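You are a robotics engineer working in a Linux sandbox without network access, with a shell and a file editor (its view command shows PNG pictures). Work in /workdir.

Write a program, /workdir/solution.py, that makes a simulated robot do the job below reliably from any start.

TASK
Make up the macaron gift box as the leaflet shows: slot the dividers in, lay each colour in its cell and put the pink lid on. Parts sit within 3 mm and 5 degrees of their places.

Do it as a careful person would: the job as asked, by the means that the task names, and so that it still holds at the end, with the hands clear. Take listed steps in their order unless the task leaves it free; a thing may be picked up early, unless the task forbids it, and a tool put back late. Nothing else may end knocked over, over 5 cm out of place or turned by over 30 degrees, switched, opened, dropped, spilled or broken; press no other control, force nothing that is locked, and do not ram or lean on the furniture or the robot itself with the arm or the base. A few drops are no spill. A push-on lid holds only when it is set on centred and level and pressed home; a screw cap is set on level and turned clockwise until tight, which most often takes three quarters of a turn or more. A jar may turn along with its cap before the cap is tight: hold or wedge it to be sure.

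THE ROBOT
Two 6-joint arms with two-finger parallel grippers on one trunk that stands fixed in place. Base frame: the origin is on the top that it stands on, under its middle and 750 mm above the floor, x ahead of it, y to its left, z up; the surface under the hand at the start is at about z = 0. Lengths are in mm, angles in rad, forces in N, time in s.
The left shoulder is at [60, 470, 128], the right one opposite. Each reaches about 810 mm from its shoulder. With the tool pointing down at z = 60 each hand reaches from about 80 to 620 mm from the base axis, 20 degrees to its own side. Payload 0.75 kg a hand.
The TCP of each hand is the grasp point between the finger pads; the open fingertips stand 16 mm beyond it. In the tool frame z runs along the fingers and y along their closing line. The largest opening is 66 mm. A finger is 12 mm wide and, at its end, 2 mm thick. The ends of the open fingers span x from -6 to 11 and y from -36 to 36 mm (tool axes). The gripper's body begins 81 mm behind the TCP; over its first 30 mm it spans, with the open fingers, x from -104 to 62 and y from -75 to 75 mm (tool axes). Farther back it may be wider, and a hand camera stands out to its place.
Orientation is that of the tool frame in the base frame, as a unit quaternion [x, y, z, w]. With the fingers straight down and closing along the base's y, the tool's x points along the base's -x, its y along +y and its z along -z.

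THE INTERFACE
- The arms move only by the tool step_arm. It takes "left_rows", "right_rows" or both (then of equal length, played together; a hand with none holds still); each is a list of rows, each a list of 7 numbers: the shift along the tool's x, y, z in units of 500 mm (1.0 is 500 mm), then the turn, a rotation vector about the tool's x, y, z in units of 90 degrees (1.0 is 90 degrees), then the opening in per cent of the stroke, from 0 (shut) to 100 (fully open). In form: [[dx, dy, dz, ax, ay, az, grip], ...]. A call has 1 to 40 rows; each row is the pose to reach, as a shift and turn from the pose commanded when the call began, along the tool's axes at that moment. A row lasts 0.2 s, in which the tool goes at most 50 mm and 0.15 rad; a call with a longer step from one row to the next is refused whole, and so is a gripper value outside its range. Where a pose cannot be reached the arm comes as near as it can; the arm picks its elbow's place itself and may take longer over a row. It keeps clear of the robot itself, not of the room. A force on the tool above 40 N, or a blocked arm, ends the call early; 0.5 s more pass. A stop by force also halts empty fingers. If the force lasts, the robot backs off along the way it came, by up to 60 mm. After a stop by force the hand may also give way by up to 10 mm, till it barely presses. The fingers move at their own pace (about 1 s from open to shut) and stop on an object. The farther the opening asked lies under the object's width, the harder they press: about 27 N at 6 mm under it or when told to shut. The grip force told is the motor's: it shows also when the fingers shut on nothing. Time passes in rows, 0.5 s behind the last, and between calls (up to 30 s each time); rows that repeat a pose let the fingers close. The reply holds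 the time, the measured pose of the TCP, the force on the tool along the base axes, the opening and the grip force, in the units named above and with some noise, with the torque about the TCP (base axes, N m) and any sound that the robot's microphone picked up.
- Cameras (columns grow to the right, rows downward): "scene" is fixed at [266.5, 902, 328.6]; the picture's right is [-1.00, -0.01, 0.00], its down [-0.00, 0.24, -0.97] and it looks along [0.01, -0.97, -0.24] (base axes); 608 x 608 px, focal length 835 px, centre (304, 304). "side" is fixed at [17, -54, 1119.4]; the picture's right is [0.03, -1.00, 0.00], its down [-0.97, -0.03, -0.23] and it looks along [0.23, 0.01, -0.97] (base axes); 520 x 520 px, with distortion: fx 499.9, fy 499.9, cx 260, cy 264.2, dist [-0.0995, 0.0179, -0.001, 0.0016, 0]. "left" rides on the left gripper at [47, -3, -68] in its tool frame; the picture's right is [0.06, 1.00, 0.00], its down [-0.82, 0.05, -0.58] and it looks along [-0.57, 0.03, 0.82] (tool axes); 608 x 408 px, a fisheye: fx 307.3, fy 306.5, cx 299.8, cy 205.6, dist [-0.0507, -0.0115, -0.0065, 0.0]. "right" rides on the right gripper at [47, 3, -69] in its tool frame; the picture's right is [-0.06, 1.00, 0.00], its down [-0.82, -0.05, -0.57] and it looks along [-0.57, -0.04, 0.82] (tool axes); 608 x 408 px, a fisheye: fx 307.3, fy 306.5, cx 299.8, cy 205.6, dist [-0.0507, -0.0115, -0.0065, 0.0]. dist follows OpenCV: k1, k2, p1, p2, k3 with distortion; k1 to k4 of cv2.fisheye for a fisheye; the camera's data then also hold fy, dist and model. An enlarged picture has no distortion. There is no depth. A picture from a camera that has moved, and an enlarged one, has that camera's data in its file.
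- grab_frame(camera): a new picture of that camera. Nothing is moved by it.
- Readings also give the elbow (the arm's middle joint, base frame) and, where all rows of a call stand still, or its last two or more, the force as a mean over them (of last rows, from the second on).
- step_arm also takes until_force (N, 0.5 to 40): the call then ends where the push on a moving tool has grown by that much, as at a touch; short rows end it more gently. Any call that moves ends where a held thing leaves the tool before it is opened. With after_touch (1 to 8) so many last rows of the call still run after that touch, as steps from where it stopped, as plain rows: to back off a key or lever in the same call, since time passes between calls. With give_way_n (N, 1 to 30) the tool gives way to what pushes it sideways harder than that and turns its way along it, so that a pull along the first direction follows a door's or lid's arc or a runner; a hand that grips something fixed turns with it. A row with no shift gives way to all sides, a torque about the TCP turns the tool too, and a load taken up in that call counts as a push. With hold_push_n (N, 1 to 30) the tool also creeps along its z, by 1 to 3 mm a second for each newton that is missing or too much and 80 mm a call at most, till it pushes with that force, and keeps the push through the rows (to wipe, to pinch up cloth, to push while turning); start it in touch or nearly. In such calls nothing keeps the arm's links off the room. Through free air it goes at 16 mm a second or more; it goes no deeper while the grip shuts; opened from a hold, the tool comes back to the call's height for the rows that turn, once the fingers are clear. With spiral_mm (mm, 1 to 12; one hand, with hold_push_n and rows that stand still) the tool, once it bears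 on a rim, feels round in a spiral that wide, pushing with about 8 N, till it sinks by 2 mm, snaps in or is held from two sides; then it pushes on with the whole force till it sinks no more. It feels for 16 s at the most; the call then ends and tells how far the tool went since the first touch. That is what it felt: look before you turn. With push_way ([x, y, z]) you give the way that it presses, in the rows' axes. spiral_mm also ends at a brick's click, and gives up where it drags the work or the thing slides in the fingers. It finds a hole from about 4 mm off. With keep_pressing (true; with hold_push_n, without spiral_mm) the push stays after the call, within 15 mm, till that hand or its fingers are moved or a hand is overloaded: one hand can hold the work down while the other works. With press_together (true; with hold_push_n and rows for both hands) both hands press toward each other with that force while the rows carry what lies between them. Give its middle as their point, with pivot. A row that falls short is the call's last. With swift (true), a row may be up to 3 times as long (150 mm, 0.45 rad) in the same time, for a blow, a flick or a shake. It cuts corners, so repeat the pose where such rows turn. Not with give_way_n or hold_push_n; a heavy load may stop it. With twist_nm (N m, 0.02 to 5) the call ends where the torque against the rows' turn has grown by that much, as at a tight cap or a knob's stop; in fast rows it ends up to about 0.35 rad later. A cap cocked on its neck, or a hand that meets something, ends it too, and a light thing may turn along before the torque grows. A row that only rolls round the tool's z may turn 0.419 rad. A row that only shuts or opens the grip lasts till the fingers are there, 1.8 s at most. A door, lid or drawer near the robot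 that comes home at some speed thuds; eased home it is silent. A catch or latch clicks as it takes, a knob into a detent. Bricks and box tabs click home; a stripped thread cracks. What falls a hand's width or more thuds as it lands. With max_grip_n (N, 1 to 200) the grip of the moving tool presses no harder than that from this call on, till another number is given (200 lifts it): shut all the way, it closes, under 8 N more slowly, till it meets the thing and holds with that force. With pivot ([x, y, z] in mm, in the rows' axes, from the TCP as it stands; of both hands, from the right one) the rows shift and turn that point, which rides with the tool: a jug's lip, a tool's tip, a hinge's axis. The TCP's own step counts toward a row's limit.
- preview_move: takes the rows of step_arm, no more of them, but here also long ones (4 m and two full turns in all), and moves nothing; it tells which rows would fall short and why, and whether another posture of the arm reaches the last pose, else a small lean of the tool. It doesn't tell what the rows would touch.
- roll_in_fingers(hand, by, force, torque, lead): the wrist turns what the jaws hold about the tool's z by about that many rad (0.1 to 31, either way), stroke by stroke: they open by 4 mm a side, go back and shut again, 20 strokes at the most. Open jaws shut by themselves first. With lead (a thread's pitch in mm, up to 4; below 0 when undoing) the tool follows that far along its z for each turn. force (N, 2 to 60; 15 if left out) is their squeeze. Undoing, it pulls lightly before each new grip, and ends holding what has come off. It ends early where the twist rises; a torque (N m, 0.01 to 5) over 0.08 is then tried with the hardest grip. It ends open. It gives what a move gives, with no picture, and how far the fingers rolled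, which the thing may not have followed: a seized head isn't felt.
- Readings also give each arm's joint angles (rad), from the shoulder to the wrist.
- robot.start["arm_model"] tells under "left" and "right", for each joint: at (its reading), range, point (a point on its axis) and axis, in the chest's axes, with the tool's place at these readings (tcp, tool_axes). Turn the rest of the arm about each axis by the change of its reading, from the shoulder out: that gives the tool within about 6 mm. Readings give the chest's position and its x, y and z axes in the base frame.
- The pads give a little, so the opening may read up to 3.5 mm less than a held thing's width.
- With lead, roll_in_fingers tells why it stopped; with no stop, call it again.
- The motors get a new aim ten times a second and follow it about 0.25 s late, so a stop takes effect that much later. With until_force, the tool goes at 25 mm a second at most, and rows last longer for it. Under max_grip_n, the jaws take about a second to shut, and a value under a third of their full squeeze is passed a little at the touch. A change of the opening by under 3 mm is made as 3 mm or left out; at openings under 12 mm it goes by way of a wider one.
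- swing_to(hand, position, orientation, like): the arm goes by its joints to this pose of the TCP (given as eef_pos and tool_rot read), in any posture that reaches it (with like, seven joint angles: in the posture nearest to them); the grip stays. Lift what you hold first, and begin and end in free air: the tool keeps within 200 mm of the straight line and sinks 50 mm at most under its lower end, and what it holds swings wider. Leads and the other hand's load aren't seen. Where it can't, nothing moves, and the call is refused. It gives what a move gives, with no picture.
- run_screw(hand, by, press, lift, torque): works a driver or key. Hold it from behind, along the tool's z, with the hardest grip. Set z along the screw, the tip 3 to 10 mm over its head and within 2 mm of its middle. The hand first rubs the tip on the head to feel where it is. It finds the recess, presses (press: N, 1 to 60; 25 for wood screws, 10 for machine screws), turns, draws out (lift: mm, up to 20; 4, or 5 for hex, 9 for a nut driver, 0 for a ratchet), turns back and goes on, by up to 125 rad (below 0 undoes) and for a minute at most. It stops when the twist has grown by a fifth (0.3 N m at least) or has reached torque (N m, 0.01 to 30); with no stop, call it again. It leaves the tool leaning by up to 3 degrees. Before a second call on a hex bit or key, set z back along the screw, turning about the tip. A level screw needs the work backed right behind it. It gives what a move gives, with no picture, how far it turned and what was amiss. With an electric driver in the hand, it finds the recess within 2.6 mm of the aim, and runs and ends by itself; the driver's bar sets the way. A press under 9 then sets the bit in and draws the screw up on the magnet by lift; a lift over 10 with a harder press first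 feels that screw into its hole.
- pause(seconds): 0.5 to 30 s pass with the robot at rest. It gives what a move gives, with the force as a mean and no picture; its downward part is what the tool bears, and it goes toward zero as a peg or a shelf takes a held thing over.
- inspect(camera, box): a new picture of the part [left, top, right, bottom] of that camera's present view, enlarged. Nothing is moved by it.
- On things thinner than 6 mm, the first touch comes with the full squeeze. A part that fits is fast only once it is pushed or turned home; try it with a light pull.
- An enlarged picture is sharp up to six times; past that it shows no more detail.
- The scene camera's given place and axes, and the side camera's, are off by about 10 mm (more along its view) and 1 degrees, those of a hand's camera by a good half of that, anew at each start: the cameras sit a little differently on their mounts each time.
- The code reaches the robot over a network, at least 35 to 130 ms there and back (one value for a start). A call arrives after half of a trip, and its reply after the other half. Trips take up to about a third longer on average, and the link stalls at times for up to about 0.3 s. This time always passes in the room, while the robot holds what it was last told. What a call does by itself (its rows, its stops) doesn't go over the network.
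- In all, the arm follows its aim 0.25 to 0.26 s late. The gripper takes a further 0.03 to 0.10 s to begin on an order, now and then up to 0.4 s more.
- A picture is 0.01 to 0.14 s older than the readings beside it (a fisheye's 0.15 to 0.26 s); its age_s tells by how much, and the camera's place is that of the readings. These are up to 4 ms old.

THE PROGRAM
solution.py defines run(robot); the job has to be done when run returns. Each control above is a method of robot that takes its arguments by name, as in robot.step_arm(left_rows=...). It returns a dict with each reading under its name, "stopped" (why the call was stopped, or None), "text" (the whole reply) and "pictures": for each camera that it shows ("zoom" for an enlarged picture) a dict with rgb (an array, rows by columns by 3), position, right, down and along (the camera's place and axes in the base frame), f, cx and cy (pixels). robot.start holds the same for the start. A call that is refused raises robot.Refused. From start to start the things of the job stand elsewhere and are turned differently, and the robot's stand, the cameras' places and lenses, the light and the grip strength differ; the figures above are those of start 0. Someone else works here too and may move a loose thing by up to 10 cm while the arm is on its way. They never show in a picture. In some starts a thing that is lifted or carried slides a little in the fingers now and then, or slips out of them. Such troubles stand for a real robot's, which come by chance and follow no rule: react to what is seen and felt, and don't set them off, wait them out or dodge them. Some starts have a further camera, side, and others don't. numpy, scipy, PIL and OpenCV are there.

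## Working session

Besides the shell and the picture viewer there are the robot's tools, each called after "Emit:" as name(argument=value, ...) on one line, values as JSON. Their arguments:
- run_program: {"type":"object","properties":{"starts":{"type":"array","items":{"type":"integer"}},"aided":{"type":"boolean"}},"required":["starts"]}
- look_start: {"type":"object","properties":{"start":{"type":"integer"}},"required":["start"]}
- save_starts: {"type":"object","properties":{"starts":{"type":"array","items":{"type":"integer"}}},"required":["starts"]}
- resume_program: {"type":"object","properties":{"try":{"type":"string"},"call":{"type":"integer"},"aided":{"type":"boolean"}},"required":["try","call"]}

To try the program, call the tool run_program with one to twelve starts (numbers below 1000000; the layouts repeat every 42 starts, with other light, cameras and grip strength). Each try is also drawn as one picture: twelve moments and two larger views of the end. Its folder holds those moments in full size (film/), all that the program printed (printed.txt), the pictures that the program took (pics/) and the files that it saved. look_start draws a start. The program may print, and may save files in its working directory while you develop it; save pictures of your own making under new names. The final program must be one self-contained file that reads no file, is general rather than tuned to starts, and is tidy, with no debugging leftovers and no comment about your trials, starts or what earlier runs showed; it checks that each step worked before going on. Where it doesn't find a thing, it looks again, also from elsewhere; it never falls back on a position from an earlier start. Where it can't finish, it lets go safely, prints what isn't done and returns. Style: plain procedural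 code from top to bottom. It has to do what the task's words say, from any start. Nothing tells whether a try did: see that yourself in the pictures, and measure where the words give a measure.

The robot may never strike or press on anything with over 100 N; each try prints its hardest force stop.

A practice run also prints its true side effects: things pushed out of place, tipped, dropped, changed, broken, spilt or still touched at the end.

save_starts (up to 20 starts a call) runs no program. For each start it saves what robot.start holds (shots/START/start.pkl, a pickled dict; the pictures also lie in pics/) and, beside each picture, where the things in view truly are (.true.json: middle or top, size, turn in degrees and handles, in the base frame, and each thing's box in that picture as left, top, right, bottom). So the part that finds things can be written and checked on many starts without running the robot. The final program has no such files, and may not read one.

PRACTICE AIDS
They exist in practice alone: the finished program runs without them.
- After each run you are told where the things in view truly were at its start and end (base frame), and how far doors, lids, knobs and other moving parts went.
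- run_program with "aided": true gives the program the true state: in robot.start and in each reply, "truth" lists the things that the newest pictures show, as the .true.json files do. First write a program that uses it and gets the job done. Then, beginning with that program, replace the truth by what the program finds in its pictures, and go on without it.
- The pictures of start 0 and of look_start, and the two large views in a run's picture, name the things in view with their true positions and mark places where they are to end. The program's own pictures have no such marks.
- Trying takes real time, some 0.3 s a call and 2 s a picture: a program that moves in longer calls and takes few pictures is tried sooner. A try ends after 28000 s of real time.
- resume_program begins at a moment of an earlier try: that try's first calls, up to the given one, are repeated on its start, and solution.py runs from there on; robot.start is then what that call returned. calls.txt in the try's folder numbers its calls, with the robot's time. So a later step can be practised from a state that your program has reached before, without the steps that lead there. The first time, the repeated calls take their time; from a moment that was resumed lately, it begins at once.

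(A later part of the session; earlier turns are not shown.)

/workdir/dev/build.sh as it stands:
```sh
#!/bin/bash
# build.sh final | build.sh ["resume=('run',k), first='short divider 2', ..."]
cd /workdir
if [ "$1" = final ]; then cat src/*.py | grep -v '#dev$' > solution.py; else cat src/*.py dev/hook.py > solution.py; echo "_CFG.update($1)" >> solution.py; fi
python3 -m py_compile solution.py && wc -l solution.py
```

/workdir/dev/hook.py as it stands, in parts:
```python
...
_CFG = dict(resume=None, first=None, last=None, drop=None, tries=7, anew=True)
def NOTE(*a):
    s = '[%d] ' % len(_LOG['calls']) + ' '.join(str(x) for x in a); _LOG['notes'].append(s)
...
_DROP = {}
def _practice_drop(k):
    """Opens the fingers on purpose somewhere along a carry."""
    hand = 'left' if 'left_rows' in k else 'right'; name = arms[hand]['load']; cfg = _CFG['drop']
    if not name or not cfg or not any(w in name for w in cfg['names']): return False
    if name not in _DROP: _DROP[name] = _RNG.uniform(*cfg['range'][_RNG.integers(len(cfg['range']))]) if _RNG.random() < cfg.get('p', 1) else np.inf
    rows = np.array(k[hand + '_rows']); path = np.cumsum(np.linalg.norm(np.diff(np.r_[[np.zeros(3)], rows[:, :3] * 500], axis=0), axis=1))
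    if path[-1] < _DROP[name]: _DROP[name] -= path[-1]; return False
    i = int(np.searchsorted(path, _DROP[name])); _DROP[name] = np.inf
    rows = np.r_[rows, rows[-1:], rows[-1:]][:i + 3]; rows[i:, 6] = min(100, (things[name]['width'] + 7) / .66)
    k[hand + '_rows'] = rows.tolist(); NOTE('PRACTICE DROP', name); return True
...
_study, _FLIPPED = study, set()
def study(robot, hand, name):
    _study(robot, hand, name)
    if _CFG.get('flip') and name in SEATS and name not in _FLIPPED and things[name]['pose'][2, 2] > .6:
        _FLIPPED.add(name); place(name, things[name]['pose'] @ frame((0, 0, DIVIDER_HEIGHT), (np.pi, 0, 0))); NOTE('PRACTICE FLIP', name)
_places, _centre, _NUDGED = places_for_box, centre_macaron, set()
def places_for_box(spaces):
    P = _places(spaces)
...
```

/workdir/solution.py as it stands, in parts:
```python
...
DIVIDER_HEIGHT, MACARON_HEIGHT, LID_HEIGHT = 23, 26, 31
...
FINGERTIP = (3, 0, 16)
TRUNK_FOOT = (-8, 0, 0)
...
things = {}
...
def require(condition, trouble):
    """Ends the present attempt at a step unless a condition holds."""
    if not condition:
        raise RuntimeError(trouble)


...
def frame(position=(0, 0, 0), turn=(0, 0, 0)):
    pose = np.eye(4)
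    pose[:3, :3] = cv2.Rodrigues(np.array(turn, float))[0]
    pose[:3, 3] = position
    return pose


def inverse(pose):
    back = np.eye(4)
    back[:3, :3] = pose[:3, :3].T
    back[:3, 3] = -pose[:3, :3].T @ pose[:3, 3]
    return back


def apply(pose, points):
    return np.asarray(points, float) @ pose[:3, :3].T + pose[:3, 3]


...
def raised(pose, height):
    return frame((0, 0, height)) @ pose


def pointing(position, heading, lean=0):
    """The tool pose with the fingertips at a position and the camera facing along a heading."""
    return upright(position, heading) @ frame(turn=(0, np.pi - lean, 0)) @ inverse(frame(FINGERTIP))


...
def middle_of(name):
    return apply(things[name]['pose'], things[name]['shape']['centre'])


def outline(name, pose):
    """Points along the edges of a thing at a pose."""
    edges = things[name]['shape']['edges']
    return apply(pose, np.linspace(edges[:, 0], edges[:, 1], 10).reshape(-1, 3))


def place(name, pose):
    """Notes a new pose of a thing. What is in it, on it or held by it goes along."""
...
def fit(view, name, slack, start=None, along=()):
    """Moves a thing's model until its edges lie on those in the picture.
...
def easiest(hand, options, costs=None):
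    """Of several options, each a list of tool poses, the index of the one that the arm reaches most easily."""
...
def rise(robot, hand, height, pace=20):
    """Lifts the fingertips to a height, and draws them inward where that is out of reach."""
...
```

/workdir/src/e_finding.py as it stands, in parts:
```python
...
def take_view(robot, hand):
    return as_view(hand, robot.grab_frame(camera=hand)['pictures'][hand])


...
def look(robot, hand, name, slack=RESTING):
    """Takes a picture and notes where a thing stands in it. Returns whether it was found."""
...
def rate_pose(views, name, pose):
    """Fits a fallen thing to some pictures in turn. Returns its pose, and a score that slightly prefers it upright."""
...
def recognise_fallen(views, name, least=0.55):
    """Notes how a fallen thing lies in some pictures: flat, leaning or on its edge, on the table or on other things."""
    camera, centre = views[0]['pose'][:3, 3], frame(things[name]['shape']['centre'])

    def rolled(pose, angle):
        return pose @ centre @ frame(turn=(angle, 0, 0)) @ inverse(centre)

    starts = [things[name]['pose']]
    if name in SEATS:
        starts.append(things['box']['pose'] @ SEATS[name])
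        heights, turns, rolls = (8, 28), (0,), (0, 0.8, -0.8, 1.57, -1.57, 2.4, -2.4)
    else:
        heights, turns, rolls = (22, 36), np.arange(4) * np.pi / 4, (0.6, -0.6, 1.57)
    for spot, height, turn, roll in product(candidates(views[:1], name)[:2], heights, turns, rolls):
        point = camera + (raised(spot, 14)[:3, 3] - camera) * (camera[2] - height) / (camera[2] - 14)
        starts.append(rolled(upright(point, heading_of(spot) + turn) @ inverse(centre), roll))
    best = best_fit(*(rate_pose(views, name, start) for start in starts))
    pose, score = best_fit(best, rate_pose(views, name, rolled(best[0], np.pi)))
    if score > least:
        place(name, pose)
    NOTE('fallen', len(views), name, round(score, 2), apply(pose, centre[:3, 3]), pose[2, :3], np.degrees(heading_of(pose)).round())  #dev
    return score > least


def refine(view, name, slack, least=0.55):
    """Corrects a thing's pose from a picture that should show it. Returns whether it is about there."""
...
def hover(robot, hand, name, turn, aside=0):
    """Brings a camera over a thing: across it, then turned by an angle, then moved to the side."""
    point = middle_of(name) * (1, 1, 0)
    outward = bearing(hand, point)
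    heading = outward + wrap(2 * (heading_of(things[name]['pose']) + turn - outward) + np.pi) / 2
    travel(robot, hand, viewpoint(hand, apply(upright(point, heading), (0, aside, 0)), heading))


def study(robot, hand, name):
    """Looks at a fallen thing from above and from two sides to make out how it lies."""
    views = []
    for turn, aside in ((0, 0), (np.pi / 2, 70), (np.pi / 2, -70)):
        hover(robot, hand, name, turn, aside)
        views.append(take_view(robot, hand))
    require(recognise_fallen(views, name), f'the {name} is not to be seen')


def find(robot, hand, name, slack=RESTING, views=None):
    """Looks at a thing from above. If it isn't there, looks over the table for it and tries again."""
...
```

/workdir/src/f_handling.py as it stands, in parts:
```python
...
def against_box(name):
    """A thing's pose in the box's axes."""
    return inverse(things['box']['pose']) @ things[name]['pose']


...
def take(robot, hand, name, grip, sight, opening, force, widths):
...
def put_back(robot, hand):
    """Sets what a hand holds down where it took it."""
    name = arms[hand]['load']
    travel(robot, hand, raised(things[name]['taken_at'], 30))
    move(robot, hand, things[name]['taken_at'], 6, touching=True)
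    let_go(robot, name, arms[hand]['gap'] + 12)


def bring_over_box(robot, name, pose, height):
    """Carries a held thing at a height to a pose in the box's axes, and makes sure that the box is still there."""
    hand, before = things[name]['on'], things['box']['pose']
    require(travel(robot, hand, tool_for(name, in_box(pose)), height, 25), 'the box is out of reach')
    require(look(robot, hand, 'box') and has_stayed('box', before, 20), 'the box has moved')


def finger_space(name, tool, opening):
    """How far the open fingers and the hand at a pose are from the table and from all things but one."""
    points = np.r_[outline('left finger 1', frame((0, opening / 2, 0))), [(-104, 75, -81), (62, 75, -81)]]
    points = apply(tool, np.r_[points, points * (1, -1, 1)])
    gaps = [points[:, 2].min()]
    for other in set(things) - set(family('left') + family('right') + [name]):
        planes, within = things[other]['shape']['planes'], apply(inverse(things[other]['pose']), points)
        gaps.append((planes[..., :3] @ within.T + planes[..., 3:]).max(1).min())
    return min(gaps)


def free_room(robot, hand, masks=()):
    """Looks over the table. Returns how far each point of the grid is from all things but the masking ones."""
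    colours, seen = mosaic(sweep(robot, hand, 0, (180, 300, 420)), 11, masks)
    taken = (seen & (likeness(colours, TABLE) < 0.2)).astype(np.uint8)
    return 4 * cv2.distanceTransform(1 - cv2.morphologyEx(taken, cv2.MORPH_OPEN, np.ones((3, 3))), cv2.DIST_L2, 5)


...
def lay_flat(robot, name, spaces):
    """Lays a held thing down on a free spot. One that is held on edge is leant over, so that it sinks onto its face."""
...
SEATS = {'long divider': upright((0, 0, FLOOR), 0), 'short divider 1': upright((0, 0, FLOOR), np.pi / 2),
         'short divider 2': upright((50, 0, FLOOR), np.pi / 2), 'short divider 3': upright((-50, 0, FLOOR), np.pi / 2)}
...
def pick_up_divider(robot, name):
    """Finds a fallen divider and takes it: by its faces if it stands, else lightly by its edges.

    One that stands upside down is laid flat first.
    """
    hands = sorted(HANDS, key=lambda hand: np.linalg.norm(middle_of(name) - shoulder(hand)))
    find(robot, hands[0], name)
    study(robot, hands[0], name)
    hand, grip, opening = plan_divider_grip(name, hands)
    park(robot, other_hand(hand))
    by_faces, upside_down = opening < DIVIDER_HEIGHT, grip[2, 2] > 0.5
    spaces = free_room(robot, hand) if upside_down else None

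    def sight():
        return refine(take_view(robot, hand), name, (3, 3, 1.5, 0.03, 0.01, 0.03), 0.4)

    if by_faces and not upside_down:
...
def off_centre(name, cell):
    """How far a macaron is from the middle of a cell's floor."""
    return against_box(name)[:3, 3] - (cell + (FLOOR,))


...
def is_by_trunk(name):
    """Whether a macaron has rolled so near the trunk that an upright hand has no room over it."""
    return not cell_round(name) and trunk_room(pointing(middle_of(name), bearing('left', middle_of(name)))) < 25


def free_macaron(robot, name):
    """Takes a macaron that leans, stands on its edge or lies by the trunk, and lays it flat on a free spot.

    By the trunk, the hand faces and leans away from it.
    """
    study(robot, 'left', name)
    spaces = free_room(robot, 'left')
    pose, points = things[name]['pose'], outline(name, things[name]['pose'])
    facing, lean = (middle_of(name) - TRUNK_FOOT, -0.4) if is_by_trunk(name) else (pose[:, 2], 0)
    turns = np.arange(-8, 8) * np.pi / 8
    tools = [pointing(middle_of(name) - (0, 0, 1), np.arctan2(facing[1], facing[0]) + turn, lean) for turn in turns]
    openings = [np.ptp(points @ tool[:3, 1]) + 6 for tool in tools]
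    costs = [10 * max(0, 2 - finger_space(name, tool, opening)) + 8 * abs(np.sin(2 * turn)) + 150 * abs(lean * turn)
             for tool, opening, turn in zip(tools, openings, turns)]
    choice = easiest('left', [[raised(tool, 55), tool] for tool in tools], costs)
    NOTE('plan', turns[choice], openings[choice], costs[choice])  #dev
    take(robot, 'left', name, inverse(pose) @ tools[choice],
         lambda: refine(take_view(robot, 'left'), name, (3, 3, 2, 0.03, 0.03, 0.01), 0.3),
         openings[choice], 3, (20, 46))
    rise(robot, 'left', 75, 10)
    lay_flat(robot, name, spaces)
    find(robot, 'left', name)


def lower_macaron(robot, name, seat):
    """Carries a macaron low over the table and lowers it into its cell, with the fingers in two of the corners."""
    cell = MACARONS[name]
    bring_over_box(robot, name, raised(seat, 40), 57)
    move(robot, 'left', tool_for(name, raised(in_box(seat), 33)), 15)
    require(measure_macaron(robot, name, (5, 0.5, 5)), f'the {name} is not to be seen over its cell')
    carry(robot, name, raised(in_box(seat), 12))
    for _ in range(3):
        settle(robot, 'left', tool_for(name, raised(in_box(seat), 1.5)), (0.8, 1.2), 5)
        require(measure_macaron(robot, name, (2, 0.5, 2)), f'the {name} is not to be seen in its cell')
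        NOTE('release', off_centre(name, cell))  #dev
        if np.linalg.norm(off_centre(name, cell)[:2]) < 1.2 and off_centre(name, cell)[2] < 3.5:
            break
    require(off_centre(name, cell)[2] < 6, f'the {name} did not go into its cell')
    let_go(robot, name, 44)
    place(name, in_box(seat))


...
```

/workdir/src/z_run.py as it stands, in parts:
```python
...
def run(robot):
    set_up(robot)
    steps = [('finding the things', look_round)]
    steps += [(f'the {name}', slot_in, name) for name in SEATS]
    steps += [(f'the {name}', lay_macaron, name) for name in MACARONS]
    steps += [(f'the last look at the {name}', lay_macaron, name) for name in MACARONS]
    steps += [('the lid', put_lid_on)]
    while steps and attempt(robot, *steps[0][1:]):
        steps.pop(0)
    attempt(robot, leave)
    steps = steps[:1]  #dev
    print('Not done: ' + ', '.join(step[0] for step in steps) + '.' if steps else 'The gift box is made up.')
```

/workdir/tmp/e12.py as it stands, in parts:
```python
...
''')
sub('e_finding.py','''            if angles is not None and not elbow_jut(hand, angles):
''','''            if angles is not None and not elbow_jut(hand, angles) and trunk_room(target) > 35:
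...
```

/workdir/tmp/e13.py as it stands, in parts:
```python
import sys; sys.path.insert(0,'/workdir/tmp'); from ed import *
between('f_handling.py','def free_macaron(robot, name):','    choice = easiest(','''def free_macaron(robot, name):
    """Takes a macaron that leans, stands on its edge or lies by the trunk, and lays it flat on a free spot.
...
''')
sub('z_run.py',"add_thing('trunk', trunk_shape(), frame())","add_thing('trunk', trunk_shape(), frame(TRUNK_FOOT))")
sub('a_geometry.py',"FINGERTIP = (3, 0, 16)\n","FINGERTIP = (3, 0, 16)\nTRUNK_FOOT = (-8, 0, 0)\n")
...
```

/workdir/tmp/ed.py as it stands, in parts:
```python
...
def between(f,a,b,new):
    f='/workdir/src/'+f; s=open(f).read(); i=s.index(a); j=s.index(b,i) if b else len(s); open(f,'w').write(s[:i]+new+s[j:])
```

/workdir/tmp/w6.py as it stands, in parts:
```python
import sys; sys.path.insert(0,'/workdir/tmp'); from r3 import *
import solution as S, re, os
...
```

```bash
cd /workdir && cat > tmp/e14.py <<'EOF'
import sys; sys.path.insert(0,'/workdir/tmp'); from ed import *
sub('e_finding.py','''rate_pose(views, name, rolled(best[0], np.pi)))''','''rate_pose(views, name, rolled(best[0], np.pi if name in SEATS else 0)))''')
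sub('e_finding.py','''    """Looks at a fallen thing from above and from two sides to make out how it lies."""
''','''    """Looks at a fallen thing from above and from two sides. Returns whether that tells how it lies."""
''')
sub('e_finding.py','''    require(recognise_fallen(views, name), f'the {name} is not to be seen')
''','''    return recognise_fallen(views, name)
''')
sub('f_handling.py','''    study(robot, hands[0], name)
''','''    require(study(robot, hands[0], name), f'the {name} is not to be seen')
''')
sub('f_handling.py','''def finger_space(name, tool, opening):
    """How far the open fingers and the hand at a pose are from the table and from all things but one."""
    points = np.r_[outline('left finger 1', frame((0, opening / 2, 0))), [(-104, 75, -81), (62, 75, -81)]]
''','''def finger_space(name, tool, *openings):
    """How far the hand at a pose, with its fingers at some openings, is from the table and from all things but one."""
    fingers = [outline('left finger 1', frame((0, opening / 2, 0))) for opening in openings]
    points = np.concatenate(fingers + [[(-104, 75, -81), (62, 75, -81)]])
''')
between('f_handling.py','def free_macaron(robot, name):','def lower_macaron(','''def free_macaron(robot, name):
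    """Takes an awkwardly lying macaron where the fingers shut on nothing else, and lays it flat on a free spot.

    By the trunk, the hand faces and leans away from it.
    """
    spaces = free_room(robot, 'left')
    pose, points = things[name]['pose'], outline(name, things[name]['pose'])
    facing, lean = (middle_of(name) - TRUNK_FOOT, -0.4) if is_by_trunk(name) else (pose[:, 2], 0)
    plans, costs = [], []
    for turn, height in product(np.arange(-8, 8) * np.pi / 8, (-1, 5)):
        tool = pointing(middle_of(name) + (0, 0, height), np.arctan2(facing[1], facing[0]) + turn, lean)
        opening = np.ptp(points @ tool[:3, 1]) + 6
        cramp = 10 * max(0, 2 - finger_space(name, tool, opening))
        pinch = 50 * max(0, 1 - finger_space(name, tool, *np.arange(MACARON_HEIGHT, opening, 2.5)))
        plans.append((tool, opening))
        costs.append(cramp + pinch + height + 8 * abs(np.sin(2 * turn)) + 150 * abs(lean * turn))
    tool, opening = plans[easiest('left', [[raised(tool, 55), tool] for tool, _ in plans], costs)]
    NOTE('plan', inverse(pose)[:3, :3] @ tool[:3, 1], apply(tool, FINGERTIP) - middle_of(name), opening, [round(c) for c, p in zip(costs, plans) if p[0] is tool], round(min(costs)), against_box(name)[:3, 3])  #dev
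    take(robot, 'left', name, inverse(pose) @ tool,
         lambda: refine(take_view(robot, 'left'), name, (3, 3, 2, 0.03, 0.03, 0.01), 0.3), opening, 3, (20, 46))
    rise(robot, 'left', 75, 10)
    lay_flat(robot, name, spaces)


def locate_macaron(robot, name):
    """Finds a macaron, and sees to it that it lies flat where an upright hand can take it."""
    for _ in range(3):
        find(robot, 'left', name)
        study(robot, 'left', name)
        if abs(things[name]['pose'][2, 2]) > 0.97 and not is_by_trunk(name):
            return place(name, frame(middle_of(name) - (0, 0, MACARON_HEIGHT / 2)))
        free_macaron(robot, name)
    raise RuntimeError(f'the {name} does not lie flat')


''')
sub('f_handling.py','''        find(robot, 'left', name)
        if abs(thing['pose'][2, 2]) < 0.97 or is_by_trunk(name):
            free_macaron(robot, name)
''','''        locate_macaron(robot, name)
''')
sub('f_handling.py','''    require(off_centre(name, cell)[2] < 6, f'the {name} did not go into its cell')
''','''    if off_centre(name, cell)[2] > 6:
        put_back(robot, 'left')
        raise RuntimeError(f'the {name} did not go into its cell')
''')
sub('f_handling.py','''    look(robot, hand, 'box')


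# ---------------------------------------------------------------- the macarons
''','''    look(robot, hand, 'box')


def check_dividers(robot, anew):
    """Makes sure that the dividers are still in their slots after the fingers have worked between them."""
    find(robot, 'left', 'box')
    missing = list(SEATS)
    for turn, aside in ((0, 0), (0, 50), (np.pi / 2, 0)):
        hover(robot, 'left', 'box', turn, aside)
        view = take_view(robot, 'left')
        refine(view, 'box', (4, 4, 2, 0.005, 0.005, 0.02))
        NOTE('dividers', [round(fit(view, name, (1, 1, 2, 0.01, 0.02, 0.01))[1], 2) for name in SEATS])  #dev
        missing = [name for name in missing if fit(view, name, (1, 1, 2, 0.01, 0.02, 0.01))[1] < 0.3]
        if not missing:
            return
    raise RuntimeError(f'the {missing[0]} is no longer in its slot')


# ---------------------------------------------------------------- the macarons
''')
sub('z_run.py','''    steps += [('the lid', put_lid_on)]
''','''    steps += [('the last look at the dividers', check_dividers), ('the lid', put_lid_on)]
''')
EOF
python3 tmp/e14.py && dev/build.sh final && awk 'length>120' solution.py; sed -n '/^def run/,$p' src/z_run.py; python3 - <<'EOF'
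import re
s=open('/workdir/dev/hook.py').read()
s=s.replace("""    _study(robot, hand, name)
    if _CFG.get('flip')""","""    ok = _study(robot, hand, name)
    if _CFG.get('flip')""").replace("NOTE('PRACTICE FLIP', name)\n","NOTE('PRACTICE FLIP', name)\n    return ok\n")
open('/workdir/dev/hook.py','w').write(s)
EOF
grep -n -A5 "^def study" dev/hook.py
```

```text
1884 solution.py
def run(robot):
    set_up(robot)
    steps = [('finding the things', look_round)]
    steps += [(f'the {name}', slot_in, name) for name in SEATS]
    steps += [(f'the {name}', lay_macaron, name) for name in MACARONS]
    steps += [(f'the last look at the {name}', lay_macaron, name) for name in MACARONS]
    steps += [('the last look at the dividers', check_dividers), ('the lid', put_lid_on)]
    while steps and attempt(robot, *steps[0][1:]):
        steps.pop(0)
    attempt(robot, leave)
    steps = steps[:1]  #dev
    print('Not done: ' + ', '.join(step[0] for step in steps) + '.' if steps else 'The gift box is made up.')
86:def study(robot, hand, name):
87-    ok = _study(robot, hand, name)
88-    if _CFG.get('flip') and name in SEATS and name not in _FLIPPED and things[name]['pose'][2, 2] > .6:
89-        _FLIPPED.add(name); place(name, things[name]['pose'] @ frame((0, 0, DIVIDER_HEIGHT), (np.pi, 0, 0))); NOTE('PRACTICE FLIP', name)
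90-    return ok
91-_places, _centre, _NUDGED = places_for_box, centre_macaron, set()
```

```bash
cd /workdir && python3 - <<'EOF'
s=open('/workdir/dev/hook.py').read()
a="""    if name not in _DROP: _DROP[name] = _RNG"""
s=s.replace(a,"""    if name not in _DROP and cfg.get('near'):
        total = np.linalg.norm(k[hand + '_rows'][-1][:2]) * 500
        if total < 80: return False
        _DROP[name] = max(10, total - _RNG.uniform(*cfg['near']))
"""+a)
open('/workdir/dev/hook.py','w').write(s)
EOF
dev/build.sh "drop=dict(names=['macaron'], near=(20,150))"
```

```text
2050 solution.py
```

Emit:
run_program(starts=[133,79,88,71,85,90])

```text
start 133: the program ran to its end; ended at 1714 s after 821 calls; force stops 0; side effects: none; picture: runs/047_start133/film.png
truly, at the start (base frame, mm): gift box middle [208.0, -128.0, 13.0], turned -16.0 degrees; long divider middle [322.0, -335.0, 20.0], turned -70.0 degrees; short divider middle [232.0, -369.0, 20.0], turned -70.0 degrees; short divider middle [262.0, -358.0, 20.0], turned -70.0 degrees; short divider middle [292.0, -347.0, 20.0], turned -70.0 degrees; red macaron middle [396.0, 158.0, 17.0], turned -81.0 degrees; orange macaron middle [479.0, 97.0, 17.0], turned -44.0 degrees; blue macaron middle [313.0, 220.0, 17.0], turned -7.0 degrees; beige macaron middle [335.0, 75.0, 17.0], turned 30.0 degrees; blue macaron middle [407.0, 86.0, 17.0], turned -70.0 degrees; beige macaron middle [385.0, 230.0, 17.0], turned -33.0 degrees; red macaron middle [468.0, 169.0, 17.0], turned 4.0 degrees; orange macaron middle [324.0, 147.0, 17.0], turned 41.0 degrees; gift box lid middle [537.0, -359.0, 26.0], turned 142.0 degrees; square tray middle [396.0, 158.0, 6.0], turned -81.0 degrees; divider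 rack middle [277.0, -352.0, 8.0], turned -70.0 degrees
truly, at the end (base frame, mm): gift box middle [196.0, 18.0, 13.0], turned -51.0 degrees; long divider middle [196.0, 18.0, 16.0], turned -51.0 degrees; short divider middle [165.0, 57.0, 16.0], turned 39.0 degrees; short divider middle [228.0, -21.0, 16.0], turned 39.0 degrees; short divider middle [196.0, 18.0, 16.0], turned 39.0 degrees; red macaron middle [129.0, 61.0, 17.0], turned -125.0 degrees; orange macaron middle [161.0, 22.0, 17.0], turned -7.0 degrees; blue macaron middle [168.0, 92.0, 17.0], turned -14.0 degrees; beige macaron middle [225.0, -55.0, 17.0], turned -85.0 degrees; blue macaron middle [193.0, -17.0, 17.0], turned -129.0 degrees; beige macaron middle [199.0, 53.0, 17.0], turned -28.0 degrees; red macaron middle [231.0, 14.0, 17.0], turned 50.0 degrees; orange macaron middle [261.0, -25.0, 17.0], turned 17.0 degrees; gift box lid middle [196.0, 17.0, 32.0], turned -51.0 degrees; divider rack middle [281.0, -351.0, 8.0], turned -70.0 degrees; black macaron middle [457.0, 241.0, 17.0], turned -81.0 degrees
Trouble: the blue macaron 1 slipped out of the fingers.
Trouble: the beige macaron 1 slipped out of the fingers.
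Trouble: the red macaron 1 slipped out of the fingers.
Trouble: the orange macaron 1 slipped out of the fingers.
Trouble: the red macaron 2 slipped out of the fingers.
Trouble: the orange macaron 2 slipped out of the fingers.
Trouble: the orange macaron 2 slipped out of the fingers.
Trouble: the blue macaron 2 slipped out of the fingers.
Trouble: the beige macaron 2 slipped out of the fingers.
The gift box is made up.

start 79: the program ran to its end; ended at 1222 s after 517 calls; force stops 0; side effects: none; picture: runs/047_start79/film.png
truly, at the start (base frame, mm): gift box middle [284.0, -92.0, 13.0], turned -7.0 degrees; long divider middle [319.0, -336.0, 20.0], turned -82.0 degrees; short divider middle [224.0, -349.0, 20.0], turned -82.0 degrees; short divider middle [256.0, -345.0, 20.0], turned -82.0 degrees; short divider middle [287.0, -341.0, 20.0], turned -82.0 degrees; red macaron middle [253.0, 171.0, 17.0], turned -118.0 degrees; orange macaron middle [283.0, 72.0, 17.0], turned -81.0 degrees; blue macaron middle [223.0, 270.0, 17.0], turned -44.0 degrees; beige macaron middle [154.0, 141.0, 17.0], turned -7.0 degrees; blue macaron middle [219.0, 107.0, 17.0], turned -107.0 degrees; beige macaron middle [287.0, 236.0, 17.0], turned -70.0 degrees; red macaron middle [318.0, 137.0, 17.0], turned -33.0 degrees; orange macaron middle [188.0, 205.0, 17.0], turned 4.0 degrees; gift box lid middle [515.0, -387.0, 26.0], turned 100.0 degrees; black macaron middle [352.0, 202.0, 17.0], turned -118.0 degrees; square tray middle [253.0, 171.0, 6.0], turned -118.0 degrees
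truly, at the end (base frame, mm): gift box middle [203.0, -49.0, 13.0], turned -11.0 degrees; long divider middle [203.0, -49.0, 16.0], turned -11.0 degrees; short divider middle [153.0, -39.0, 16.0], turned -101.0 degrees; short divider middle [252.0, -59.0, 16.0], turned -101.0 degrees; short divider middle [202.0, -49.0, 16.0], turned -101.0 degrees; red macaron middle [252.0, 169.0, 17.0], turned -118.0 degrees; orange macaron middle [283.0, 72.0, 17.0], turned -81.0 degrees; blue macaron middle [134.0, -10.0, 17.0], turned 94.0 degrees; beige macaron middle [153.0, 142.0, 17.0], turned -7.0 degrees; blue macaron middle [227.0, 106.0, 17.0], turned -102.0 degrees; beige macaron middle [182.0, -19.0, 17.0], turned 141.0 degrees; red macaron middle [404.0, -62.0, 20.0], turned -115.0 degrees; orange macaron middle [188.0, 205.0, 17.0], turned 4.0 degrees; gift box lid middle [515.0, -387.0, 26.0], turned 100.0 degrees; divider rack middle [273.0, -343.0, 8.0], turned -83.0 degrees; black macaron middle [356.0, 196.0, 17.0], turned -122.0 degrees
Trouble: the blue macaron 1 slipped out of the fingers.
Trouble: row 1 steps farther than a row can; nothing moved.
Trouble: the beige macaron 1 slipped out of the fingers.
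Trouble: the red macaron 1 slipped out of the fingers.
Trouble: the left hand does not reach its work.
Trouble: the left hand does not reach its work.
Trouble: the left hand does not reach its work.
Trouble: the left hand does not reach its work.
Trouble: the left hand does not reach its work.
Trouble: the left hand does not reach its work.
Not done: the red macaron 1.

start 88: the program ran to its end; ended at 1377 s after 735 calls; force stops 0; side effects: none; picture: runs/047_start88/film.png
truly, at the start (base frame, mm): gift box middle [266.0, -76.0, 13.0], turned 4.0 degrees; long divider middle [195.0, -304.0, 20.0], turned -123.0 degrees; short divider middle [114.0, -252.0, 20.0], turned -123.0 degrees; short divider middle [141.0, -269.0, 20.0], turned -123.0 degrees; short divider middle [168.0, -287.0, 20.0], turned -123.0 degrees; red macaron middle [188.0, 229.0, 17.0], turned -95.0 degrees; orange macaron middle [254.0, 150.0, 17.0], turned -58.0 degrees; blue macaron middle [122.0, 309.0, 17.0], turned -21.0 degrees; beige macaron middle [109.0, 163.0, 17.0], turned 16.0 degrees; blue macaron middle [181.0, 157.0, 17.0], turned -84.0 degrees; beige macaron middle [195.0, 302.0, 17.0], turned -47.0 degrees; red macaron middle [261.0, 222.0, 17.0], turned -10.0 degrees; orange macaron middle [116.0, 236.0, 17.0], turned 27.0 degrees; gift box lid middle [433.0, -368.0, 26.0], turned -108.0 degrees; black macaron middle [268.0, 295.0, 17.0], turned -95.0 degrees; square tray middle [188.0, 229.0, 6.0], turned -95.0 degrees
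truly, at the end (base frame, mm): gift box middle [214.0, -4.0, 13.0], turned 0.0 degrees; long divider middle [214.0, -4.0, 16.0], turned 0.0 degrees; short divider middle [164.0, -4.0, 16.0], turned -90.0 degrees; short divider middle [264.0, -4.0, 16.0], turned -90.0 degrees; short divider middle [215.0, -4.0, 16.0], turned -90.0 degrees; red macaron middle [240.0, 21.0, 17.0], turned -116.0 degrees; orange macaron middle [290.0, 21.0, 17.0], turned -44.0 degrees; blue macaron middle [240.0, -29.0, 17.0], turned 16.0 degrees; beige macaron middle [189.0, 20.0, 17.0], turned -55.0 degrees; blue macaron middle [140.0, 21.0, 17.0], turned -38.0 degrees; beige macaron middle [290.0, -28.0, 17.0], turned -22.0 degrees; red macaron middle [138.0, -28.0, 17.0], turned -117.0 degrees; orange macaron middle [190.0, -28.0, 17.0], turned -42.0 degrees; gift box lid middle [215.0, -4.0, 32.0], turned 0.0 degrees; black macaron middle [268.0, 295.0, 17.0], turned -95.0 degrees; divider rack middle [154.0, -278.0, 8.0], turned -123.0 degrees
Trouble: the blue macaron 1 slipped out of the fingers.
Trouble: the beige macaron 1 slipped out of the fingers.
Trouble: the red macaron 1 is no longer where it was.
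Trouble: the red macaron 1 slipped out of the fingers.
Trouble: the orange macaron 1 slipped out of the fingers.
Trouble: the red macaron 2 slipped out of the fingers.
Trouble: the orange macaron 2 slipped out of the fingers.
Trouble: the blue macaron 2 slipped out of the fingers.
Trouble: the beige macaron 2 slipped out of the fingers.
The gift box is made up.

start 71: the program ran to its end; ended at 1693 s after 820 calls; force stops 0; side effects: none; picture: runs/047_start71/film.png
truly, at the start (base frame, mm): gift box middle [227.0, -93.0, 13.0], turned 93.0 degrees; long divider middle [311.0, -336.0, 20.0], turned -101.0 degrees; short divider middle [217.0, -318.0, 20.0], turned -101.0 degrees; short divider middle [249.0, -324.0, 20.0], turned -101.0 degrees; short divider middle [280.0, -330.0, 20.0], turned -101.0 degrees; red macaron middle [249.0, 205.0, 17.0], turned -54.0 degrees; orange macaron middle [351.0, 190.0, 17.0], turned -17.0 degrees; blue macaron middle [147.0, 221.0, 17.0], turned 20.0 degrees; beige macaron middle [233.0, 103.0, 17.0], turned 57.0 degrees; blue macaron middle [292.0, 146.0, 17.0], turned -43.0 degrees; beige macaron middle [206.0, 264.0, 17.0], turned -6.0 degrees; red macaron middle [308.0, 248.0, 17.0], turned 31.0 degrees; orange macaron middle [190.0, 162.0, 17.0], turned 68.0 degrees; gift box lid middle [455.0, -236.0, 26.0], turned 111.0 degrees; square tray middle [249.0, 205.0, 6.0], turned -54.0 degrees; black macaron middle [265.0, 307.0, 17.0], turned -54.0 degrees
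truly, at the end (base frame, mm): gift box middle [242.0, -45.0, 13.0], turned 19.0 degrees; long divider middle [242.0, -45.0, 16.0], turned -161.0 degrees; short divider middle [289.0, -29.0, 16.0], turned -71.0 degrees; short divider middle [195.0, -61.0, 16.0], turned -71.0 degrees; short divider middle [242.0, -45.0, 16.0], turned -71.0 degrees; red macaron middle [226.0, -77.0, 17.0], turned -73.0 degrees; orange macaron middle [179.0, -93.0, 17.0], turned -50.0 degrees; blue macaron middle [321.0, -45.0, 17.0], turned 6.0 degrees; beige macaron middle [163.0, -46.0, 17.0], turned -155.0 degrees; blue macaron middle [210.0, -29.0, 17.0], turned 148.0 degrees; beige macaron middle [275.0, -60.0, 17.0], turned 54.0 degrees; red macaron middle [304.0, 3.0, 17.0], turned -2.0 degrees; orange macaron middle [258.0, -14.0, 17.0], turned 84.0 degrees; gift box lid middle [242.0, -46.0, 32.0], turned -161.0 degrees; black macaron middle [265.0, 307.0, 17.0], turned -54.0 degrees; divider rack middle [267.0, -327.0, 8.0], turned -101.0 degrees
Trouble: the blue macaron 1 slipped out of the fingers.
Trouble: the beige macaron 1 slipped out of the fingers.
Trouble: the red macaron 1 slipped out of the fingers.
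Trouble: the orange macaron 1 slipped out of the fingers.
Trouble: the red macaron 2 slipped out of the fingers.
Trouble: the orange macaron 2 slipped out of the fingers.
Trouble: the blue macaron 2 slipped out of the fingers.
Trouble: the blue macaron 2 is no longer where it was.
Trouble: the beige macaron 2 slipped out of the fingers.
The gift box is made up.

start 85: the program ran to its end; ended at 1184 s after 513 calls; force stops 0; side effects: none; picture: runs/047_start85/film.png
truly, at the start (base frame, mm): gift box middle [445.0, -43.0, 13.0], turned 111.0 degrees; long divider middle [316.0, -350.0, 20.0], turned -80.0 degrees; short divider middle [221.0, -367.0, 20.0], turned -80.0 degrees; short divider middle [253.0, -362.0, 20.0], turned -80.0 degrees; short divider middle [284.0, -356.0, 20.0], turned -80.0 degrees; red macaron middle [303.0, 245.0, 17.0], turned -95.0 degrees; orange macaron middle [370.0, 167.0, 17.0], turned -58.0 degrees; blue macaron middle [237.0, 324.0, 17.0], turned -21.0 degrees; beige macaron middle [225.0, 178.0, 17.0], turned 16.0 degrees; blue macaron middle [298.0, 173.0, 17.0], turned -84.0 degrees; beige macaron middle [309.0, 318.0, 17.0], turned -47.0 degrees; red macaron middle [376.0, 240.0, 17.0], turned -10.0 degrees; orange macaron middle [231.0, 251.0, 17.0], turned 27.0 degrees; gift box lid middle [450.0, -351.0, 26.0], turned -80.0 degrees; square tray middle [303.0, 245.0, 6.0], turned -95.0 degrees; black macaron middle [382.0, 312.0, 17.0], turned -95.0 degrees
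truly, at the end (base frame, mm): gift box middle [223.0, -5.0, 13.0], turned 179.0 degrees; long divider middle [223.0, -5.0, 16.0], turned -1.0 degrees; short divider middle [173.0, -4.0, 16.0], turned 89.0 degrees; short divider middle [273.0, -5.0, 16.0], turned -91.0 degrees; short divider middle [223.0, -5.0, 16.0], turned -91.0 degrees; red macaron middle [183.0, -121.0, 20.0], turned -20.0 degrees; orange macaron middle [370.0, 167.0, 17.0], turned -58.0 degrees; blue macaron middle [148.0, 23.0, 17.0], turned 78.0 degrees; beige macaron middle [199.0, 20.0, 17.0], turned 83.0 degrees; blue macaron middle [298.0, 173.0, 17.0], turned -84.0 degrees; beige macaron middle [309.0, 318.0, 17.0], turned -47.0 degrees; red macaron middle [376.0, 240.0, 17.0], turned -10.0 degrees; orange macaron middle [231.0, 251.0, 17.0], turned 27.0 degrees; gift box lid middle [450.0, -351.0, 26.0], turned -80.0 degrees; divider rack middle [270.0, -359.0, 8.0], turned -80.0 degrees; black macaron middle [382.0, 312.0, 17.0], turned -95.0 degrees
Trouble: the blue macaron 1 slipped out of the fingers.
Trouble: the beige macaron 1 slipped out of the fingers.
Trouble: the red macaron 1 slipped out of the fingers.
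Trouble: the left hand does not reach its work.
Trouble: the left hand does not reach its work.
Trouble: the left hand does not reach its work.
Trouble: the left hand does not reach its work.
Trouble: the left hand does not reach its work.
Trouble: the left hand does not reach its work.
Not done: the red macaron 1.

start 90: the program ran to its end; ended at 1425 s after 740 calls; force stops 0; side effects: none; picture: runs/047_start90/film.png
truly, at the start (base frame, mm): gift box middle [395.0, -51.0, 13.0], turned -90.0 degrees; long divider middle [283.0, -223.0, 20.0], turned -89.0 degrees; short divider middle [187.0, -224.0, 20.0], turned -89.0 degrees; short divider middle [219.0, -223.0, 20.0], turned -89.0 degrees; short divider middle [251.0, -223.0, 20.0], turned -89.0 degrees; red macaron middle [230.0, 236.0, 17.0], turned -103.0 degrees; orange macaron middle [284.0, 148.0, 17.0], turned -66.0 degrees; blue macaron middle [176.0, 324.0, 17.0], turned -29.0 degrees; beige macaron middle [142.0, 182.0, 17.0], turned 8.0 degrees; blue macaron middle [213.0, 165.0, 17.0], turned -92.0 degrees; beige macaron middle [247.0, 307.0, 17.0], turned -55.0 degrees; red macaron middle [301.0, 219.0, 17.0], turned -18.0 degrees; orange macaron middle [159.0, 253.0, 17.0], turned 19.0 degrees; gift box lid middle [488.0, -355.0, 26.0], turned -101.0 degrees; divider rack middle [235.0, -223.0, 8.0], turned -89.0 degrees; black macaron middle [318.0, 290.0, 17.0], turned -103.0 degrees
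truly, at the end (base frame, mm): gift box middle [211.0, 3.0, 13.0], turned 180.0 degrees; long divider middle [210.0, 3.0, 16.0], turned 0.0 degrees; short divider middle [161.0, 3.0, 16.0], turned -90.0 degrees; short divider middle [261.0, 3.0, 16.0], turned -90.0 degrees; short divider middle [211.0, 3.0, 16.0], turned -90.0 degrees; red macaron middle [236.0, 28.0, 17.0], turned 45.0 degrees; orange macaron middle [187.0, -22.0, 17.0], turned 36.0 degrees; blue macaron middle [236.0, -23.0, 17.0], turned -63.0 degrees; beige macaron middle [186.0, 29.0, 17.0], turned 5.0 degrees; blue macaron middle [137.0, 28.0, 17.0], turned -90.0 degrees; beige macaron middle [285.0, -22.0, 17.0], turned 177.0 degrees; red macaron middle [137.0, -21.0, 17.0], turned 54.0 degrees; orange macaron middle [286.0, 28.0, 17.0], turned 58.0 degrees; gift box lid middle [211.0, 2.0, 32.0], turned 0.0 degrees; black macaron middle [318.0, 290.0, 17.0], turned -103.0 degrees; square tray middle [230.0, 236.0, 6.0], turned -103.0 degrees
Trouble: the blue macaron 1 slipped out of the fingers.
Trouble: the beige macaron 1 slipped out of the fingers.
Trouble: the red macaron 1 slipped out of the fingers.
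Trouble: the orange macaron 1 slipped out of the fingers.
Trouble: the red macaron 2 slipped out of the fingers.
Trouble: the orange macaron 2 slipped out of the fingers.
Trouble: the blue macaron 2 slipped out of the fingers.
Trouble: the beige macaron 2 slipped out of the fingers.
The gift box is made up.
```

```bash
cd /workdir && for s in 79 85; do echo == $s; awk '/PRACTICE DROP red macaron 1/{f=1} f' runs/047_start$s/notes.txt | cut -c1-150 | head -14; done; grep -B3 -A8 "row 1 steps" runs/047_start79/notes.txt | cut -c1-140; echo; grep -hE "fallen 3|plan|tip over|dividers|take .*macaron.* (2|3[0-6])" runs/047*/notes.txt | grep -v "0\.[0-9]* 1\.  \]\| 1\.  \]\| 1\.\]" | cut -c1-150 | head -70
```

```text
== 79
[345] PRACTICE DROP red macaron 1
[346] cut short left the held thing left the tool 
[346] TROUBLE the red macaron 1 slipped out of the fingers 
[353] recognise red macaron 1 0.32 [324.95  93.57   3.43] [ 79.44  88.51 -42.13]
[353] fallen 1 red macaron 1 0.9 [322.66  94.89  21.27] [-0.1  -0.91  0.4 ] -6.0
[359] fallen 3 red macaron 1 0.93 [323.52  95.13  20.24] [-0.07  1.    0.01] -24.0
[365] plan [-0.    0.01 -1.  ] [ 0.  0. -1.] 32.37447985282668 [-1] -1 [ 97.96 178.92  19.31]
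[367] refine left red macaron 1 0.87 [-1.19  0.35  2.6   1.2   0.34 -0.03]
[369] refine left red macaron 1 0.74 [-0.    0.57  0.06  0.16 -0.22  0.04]
[373] take red macaron 1 25.6 [ 0.57 -0.    0.71]
[374] tip over red macaron 1 [383.43  23.66  36.31] [ 0.    0.53 -0.85]
[383] recognise red macaron 1 0.55 [399.03  33.48   3.63] [ -1.07  -0.73 -27.06]
[383] fallen 1 red macaron 1 0.94 [400.74  34.41  19.47] [-0.26  0.55  0.8 ] 94.0
[389] fallen 3 red macaron 1 0.86 [399.33  32.73  20.42] [-0.01  1.    0.03] 110.0
== 85
[339] PRACTICE DROP red macaron 1
[340] cut short left the held thing left the tool 
[340] TROUBLE the red macaron 1 slipped out of the fingers 
[347] recognise red macaron 1 0.31 [307.8   89.28   5.34] [ 59.39  48.6  -36.6 ]
[347] fallen 1 red macaron 1 0.95 [307.68  88.38  20.71] [ 0.1   0.99 -0.1 ] 160.0
[353] fallen 3 red macaron 1 0.93 [309.23  89.2   20.25] [0.04 1.   0.01] 160.0
[359] plan [-0.   -0.01  1.  ] [ 0.  0. -1.] 32.255226346416634 [-1] -1 [84.97 83.22 20.63]
[361] refine left red macaron 1 0.84 [ 0.14 -3.53 -0.97 -0.1   0.15  0.01]
[363] refine left red macaron 1 0.78 [ 0.13 -0.24 -0.07  0.43 -0.31 -0.01]
[368] take red macaron 1 25.5 [-0.97 -0.98 -0.55]
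[369] tip over red macaron 1 [384.19  24.92  35.45] [ 0.01  0.51 -0.86]
[379] recognise red macaron 1 0.52 [396.07  34.41   4.58] [ 17.13  10.44 -12.92]
[379] fallen 1 red macaron 1 0.95 [396.99  35.04  20.32] [0.02 1.   0.02] 115.0
[385] fallen 3 red macaron 1 0.92 [398.57  34.27  20.26] [0.03 1.   0.01] 115.0
[290] recognise beige macaron 1 1.0 [280.62 234.4    4.59] [-0.17 -0.58  0.38]
[294] take beige macaron 1 39.7 [-0.17  1.06  2.33]
[295] PRACTICE DROP beige macaron 1
[295] TROUBLE row 1 steps farther than a row can; nothing moved Traceback (most recent call last):
  File "solution.py", line 1896, in attempt
    step(robot, number > 0, *arguments)
    ~~~~^^^^^^^^^^^^^^^^^^^^^^^^^^^^^^^
  File "solution.py", line 1987, in limited
    return inner(robot, anew, *a)
  File "solution.py", line 2045, in lay_macaron
    _lay2(robot, anew, name)
    ~~~~~^^^^^^^^^^^^^^^^^^^
--
           ~~~~~~~~~~~~^^
Refused: row 1 steps farther than a row can; nothing moved

[296] TROUBLE the beige macaron 1 slipped out of the fingers 
[299] cut short left None t_tool_rot: [-0.009, 1.0, 0.001, -0.001]
right_force: [-0.7, -0.1, 0.0]
right_ft_torque: [-0.01, -0.03, 0.02]
right_finger_gap: 65.9
right_grasp_force: 0.1
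right_joint angles: [0.195, -0.382, 0.0, 2.025, 0.002, 1.501, 0.178]

[278] fallen 3 beige macaron 1 1.01 [241.69  86.75  16.75] [ 0.08 -0.1   0.99] -95.0
[338] fallen 3 red macaron 1 0.96 [317.08  59.45  24.43] [ 0.42 -0.75  0.51] 111.0
[344] plan [0.87 0.49 0.  ] [ 0.  0. -1.] 46.14987358185505 [-1] -1 [ 42.66 126.32  16.67]
[354] tip over red macaron 1 [182.43 241.62  38.16] [ 0.01  0.01 -1.  ]
[418] fallen 3 orange macaron 1 0.99 [314.71 105.67  20.39] [-0.01  0.15  0.99] 94.0
[447] take red macaron 2 39.4 [-0.47  0.57  0.45]
[463] fallen 3 red macaron 2 0.96 [127.99  60.28  22.78] [ 0.07  1.   -0.02] 122.0
[469] plan [ 0.71 -0.04  0.71] [0. 0. 5.] 46.83894367484808 [35] 27 [-78.88 -43.72  22.01]
[477] take red macaron 2 37.8 [-0.03  0.84 -0.13]
[478] tip over red macaron 2 [170.35 239.89  41.78] [-0.38  0.38 -0.84]
[506] take red macaron 2 39.7 [0.23 1.69 1.45]
[529] take orange macaron 2 40.3 [-0.55 -0.82  0.34]
[551] take orange macaron 2 40.0 [0.62 0.09 0.24]
[574] take orange macaron 2 39.4 [0.16 0.6  0.82]
[595] take blue macaron 2 39.4 [-0.37  0.63  0.77]
[611] fallen 3 blue macaron 2 0.91 [316.64  57.12  23.89] [0.12 0.99 0.02] 6.0
[617] plan [ 0.    0.02 -1.  ] [0. 0. 5.] 32.531982341514706 [5] 5 [ 33.25 120.7   22.94]
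[625] take blue macaron 2 25.9 [0.02 0.44 0.17]
[626] tip over blue macaron 2 [184.42 229.02  40.78] [ 0.    0.54 -0.84]
[651] take blue macaron 2 40.3 [0.52 0.56 0.99]
[674] take beige macaron 2 39.7 [-0.06  0.03 -0.29]
[689] fallen 3 beige macaron 2 1.01 [300.76   9.88  21.54] [0.31 0.43 0.85] 35.0
[695] plan [ 0.14  0.86 -0.49] [ 0.  0. -1.] 47.91245016009377 [5] 5 [65.68 75.52  9.72]
[704] take beige macaron 2 41.6 [-0.51 -0.8   0.2 ]
[705] tip over beige macaron 2 [182.24 241.3   35.76] [ 0.01 -0.01 -1.  ]
[730] take beige macaron 2 40.3 [-0.3   1.26  0.69]
[779] dividers [np.float64(0.65), np.float64(0.88), np.float64(0.5), np.float64(0.58)]
[227] fallen 3 blue macaron 1 0.9 [303.83  10.63  23.62] [0.01 1.   0.  ] 2.0
[233] plan [ 0.  0. -1.] [0. 0. 5.] 32.04249528921592 [5] 5 [-80.45 -41.71  23.55]
[246] take blue macaron 1 25.5 [-0.58 -0.11 -2.13]
[247] tip over blue macaron 1 [384.96  51.15  39.15] [ 0.    0.52 -0.85]
[312] fallen 3 beige macaron 1 0.99 [255.04  40.47  17.81] [-0.17  0.31  0.93] 3.0
[318] plan [0.87 0.49 0.  ] [ 0.  0. -1.] 46.108749232765376 [-1] -1 [-40.2  -79.73   5.59]
[331] tip over beige macaron 1 [391.53  58.38  33.42] [-0.03 -0.03 -1.  ]
[477] take red macaron 2 40.0 [ 0.4  -0.67  0.58]
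[493] fallen 3 red macaron 2 1.01 [297.58 107.98  21.03] [ 0.02 -0.42  0.91] 45.0
[499] plan [1.   0.04 0.  ] [ 0.  0. -1.] 46.373474319845 [-1] -1 [-106.5  -119.64    9.22]
[507] take red macaron 2 40.7 [-0.71 -0.67 -0.01]
[508] tip over red macaron 2 [390.15  57.59  34.4 ] [ 0.01 -0.   -1.  ]
[533] take red macaron 2 39.6 [ 1.28 -0.27  0.81]
[556] take orange macaron 2 40.0 [ 0.78 -0.06  0.34]
[579] take orange macaron 2 39.6 [-0.6  -0.62 -0.05]
[605] take blue macaron 2 39.2 [0.16 0.03 0.08]
[637] fallen 3 blue macaron 2 0.93 [273.73 157.63  20.21] [-0.06  1.    0.  ] 91.0
[643] plan [1.   0.06 0.  ] [ 0.  0. -1.] 46.33522169986608 [-1] -1 [ -85.52 -183.85   20.52]
[658] fallen 3 blue macaron 2 0.94 [343.59 204.91  22.92] [0.05 1.   0.03] 99.0
[664] plan [ 1.   -0.05  0.  ] [ 0.  0. -1.] 46.357725466645434 [-1] -1 [-166.41 -203.8    23.32]
[672] take blue macaron 2 39.6 [ 0.5  -0.2  -0.23]
[673] tip over blue macaron 2 [386.56  62.5   37.63] [-0.5   0.   -0.87]
[696] take blue macaron 2 40.0 [ 0.25 -0.88 -0.81]
[718] take beige macaron 2 40.0 [-0.1  -0.13  0.66]
[743] take beige macaron 2 40.0 [ 0.96 -0.33 -0.08]
[778] dividers [np.float64(0.73), np.float64(0.87), np.float64(0.49), np.float64(0.71)]
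[230] fallen 3 blue macaron 1 1.0 [171.59 106.18  20.29] [-0.02  0.69  0.73] 139.0
[236] plan [ 0.02 -0.73  0.69] [ 0.  0. -1.] 47.11623529670118 [-1] -1 [-60.01 141.01   9.8 ]
[246] tip over blue macaron 1 [390.06  28.29  36.51] [ 0.01  0.01 -1.  ]
[294] take beige macaron 1 39.7 [-0.17  1.06  2.33]
[309] fallen 3 beige macaron 1 1.01 [329.76 231.81  17.21] [ 0.1  -0.06  0.99] -1.0
[359] fallen 3 red macaron 1 0.93 [323.52  95.13  20.24] [-0.07  1.    0.01] -24.0
[365] plan [-0.    0.01 -1.  ] [ 0.  0. -1.] 32.37447985282668 [-1] -1 [ 97.96 178.92  19.31]
[373] take red macaron 1 25.6 [ 0.57 -0.    0.71]
[374] tip over red macaron 1 [383.43  23.66  36.31] [ 0.    0.53 -0.85]
[389] fallen 3 red macaron 1 0.86 [399.33  32.73  20.42] [-0.01  1.    0.03] 110.0
[405] take red macaron 1 25.6 [ 0.08  0.05 -0.52]
[406] tip over red macaron 1 [382.22 -59.72  35.67] [-0.    0.49 -0.87]
[421] fallen 3 red macaron 1 0.86 [400.34 -64.45  20.2 ] [-0.1   0.99  0.01] 66.0
[438] fallen 3 red macaron 1 0.88 [400.66 -64.28  20.3 ] [0.01 1.   0.01] 66.0
[455] fallen 3 red macaron 1 0.84 [400.57 -64.81  20.28] [0.01 1.   0.01] 66.0
[472] fallen 3 red macaron 1 0.82 [399.81 -64.49  20.21] [-0.02  1.   -0.  ] 65.0
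[489] fallen 3 red macaron 1 0.89 [400.63 -64.57  20.18] [0.07 1.   0.  ] 66.0
```

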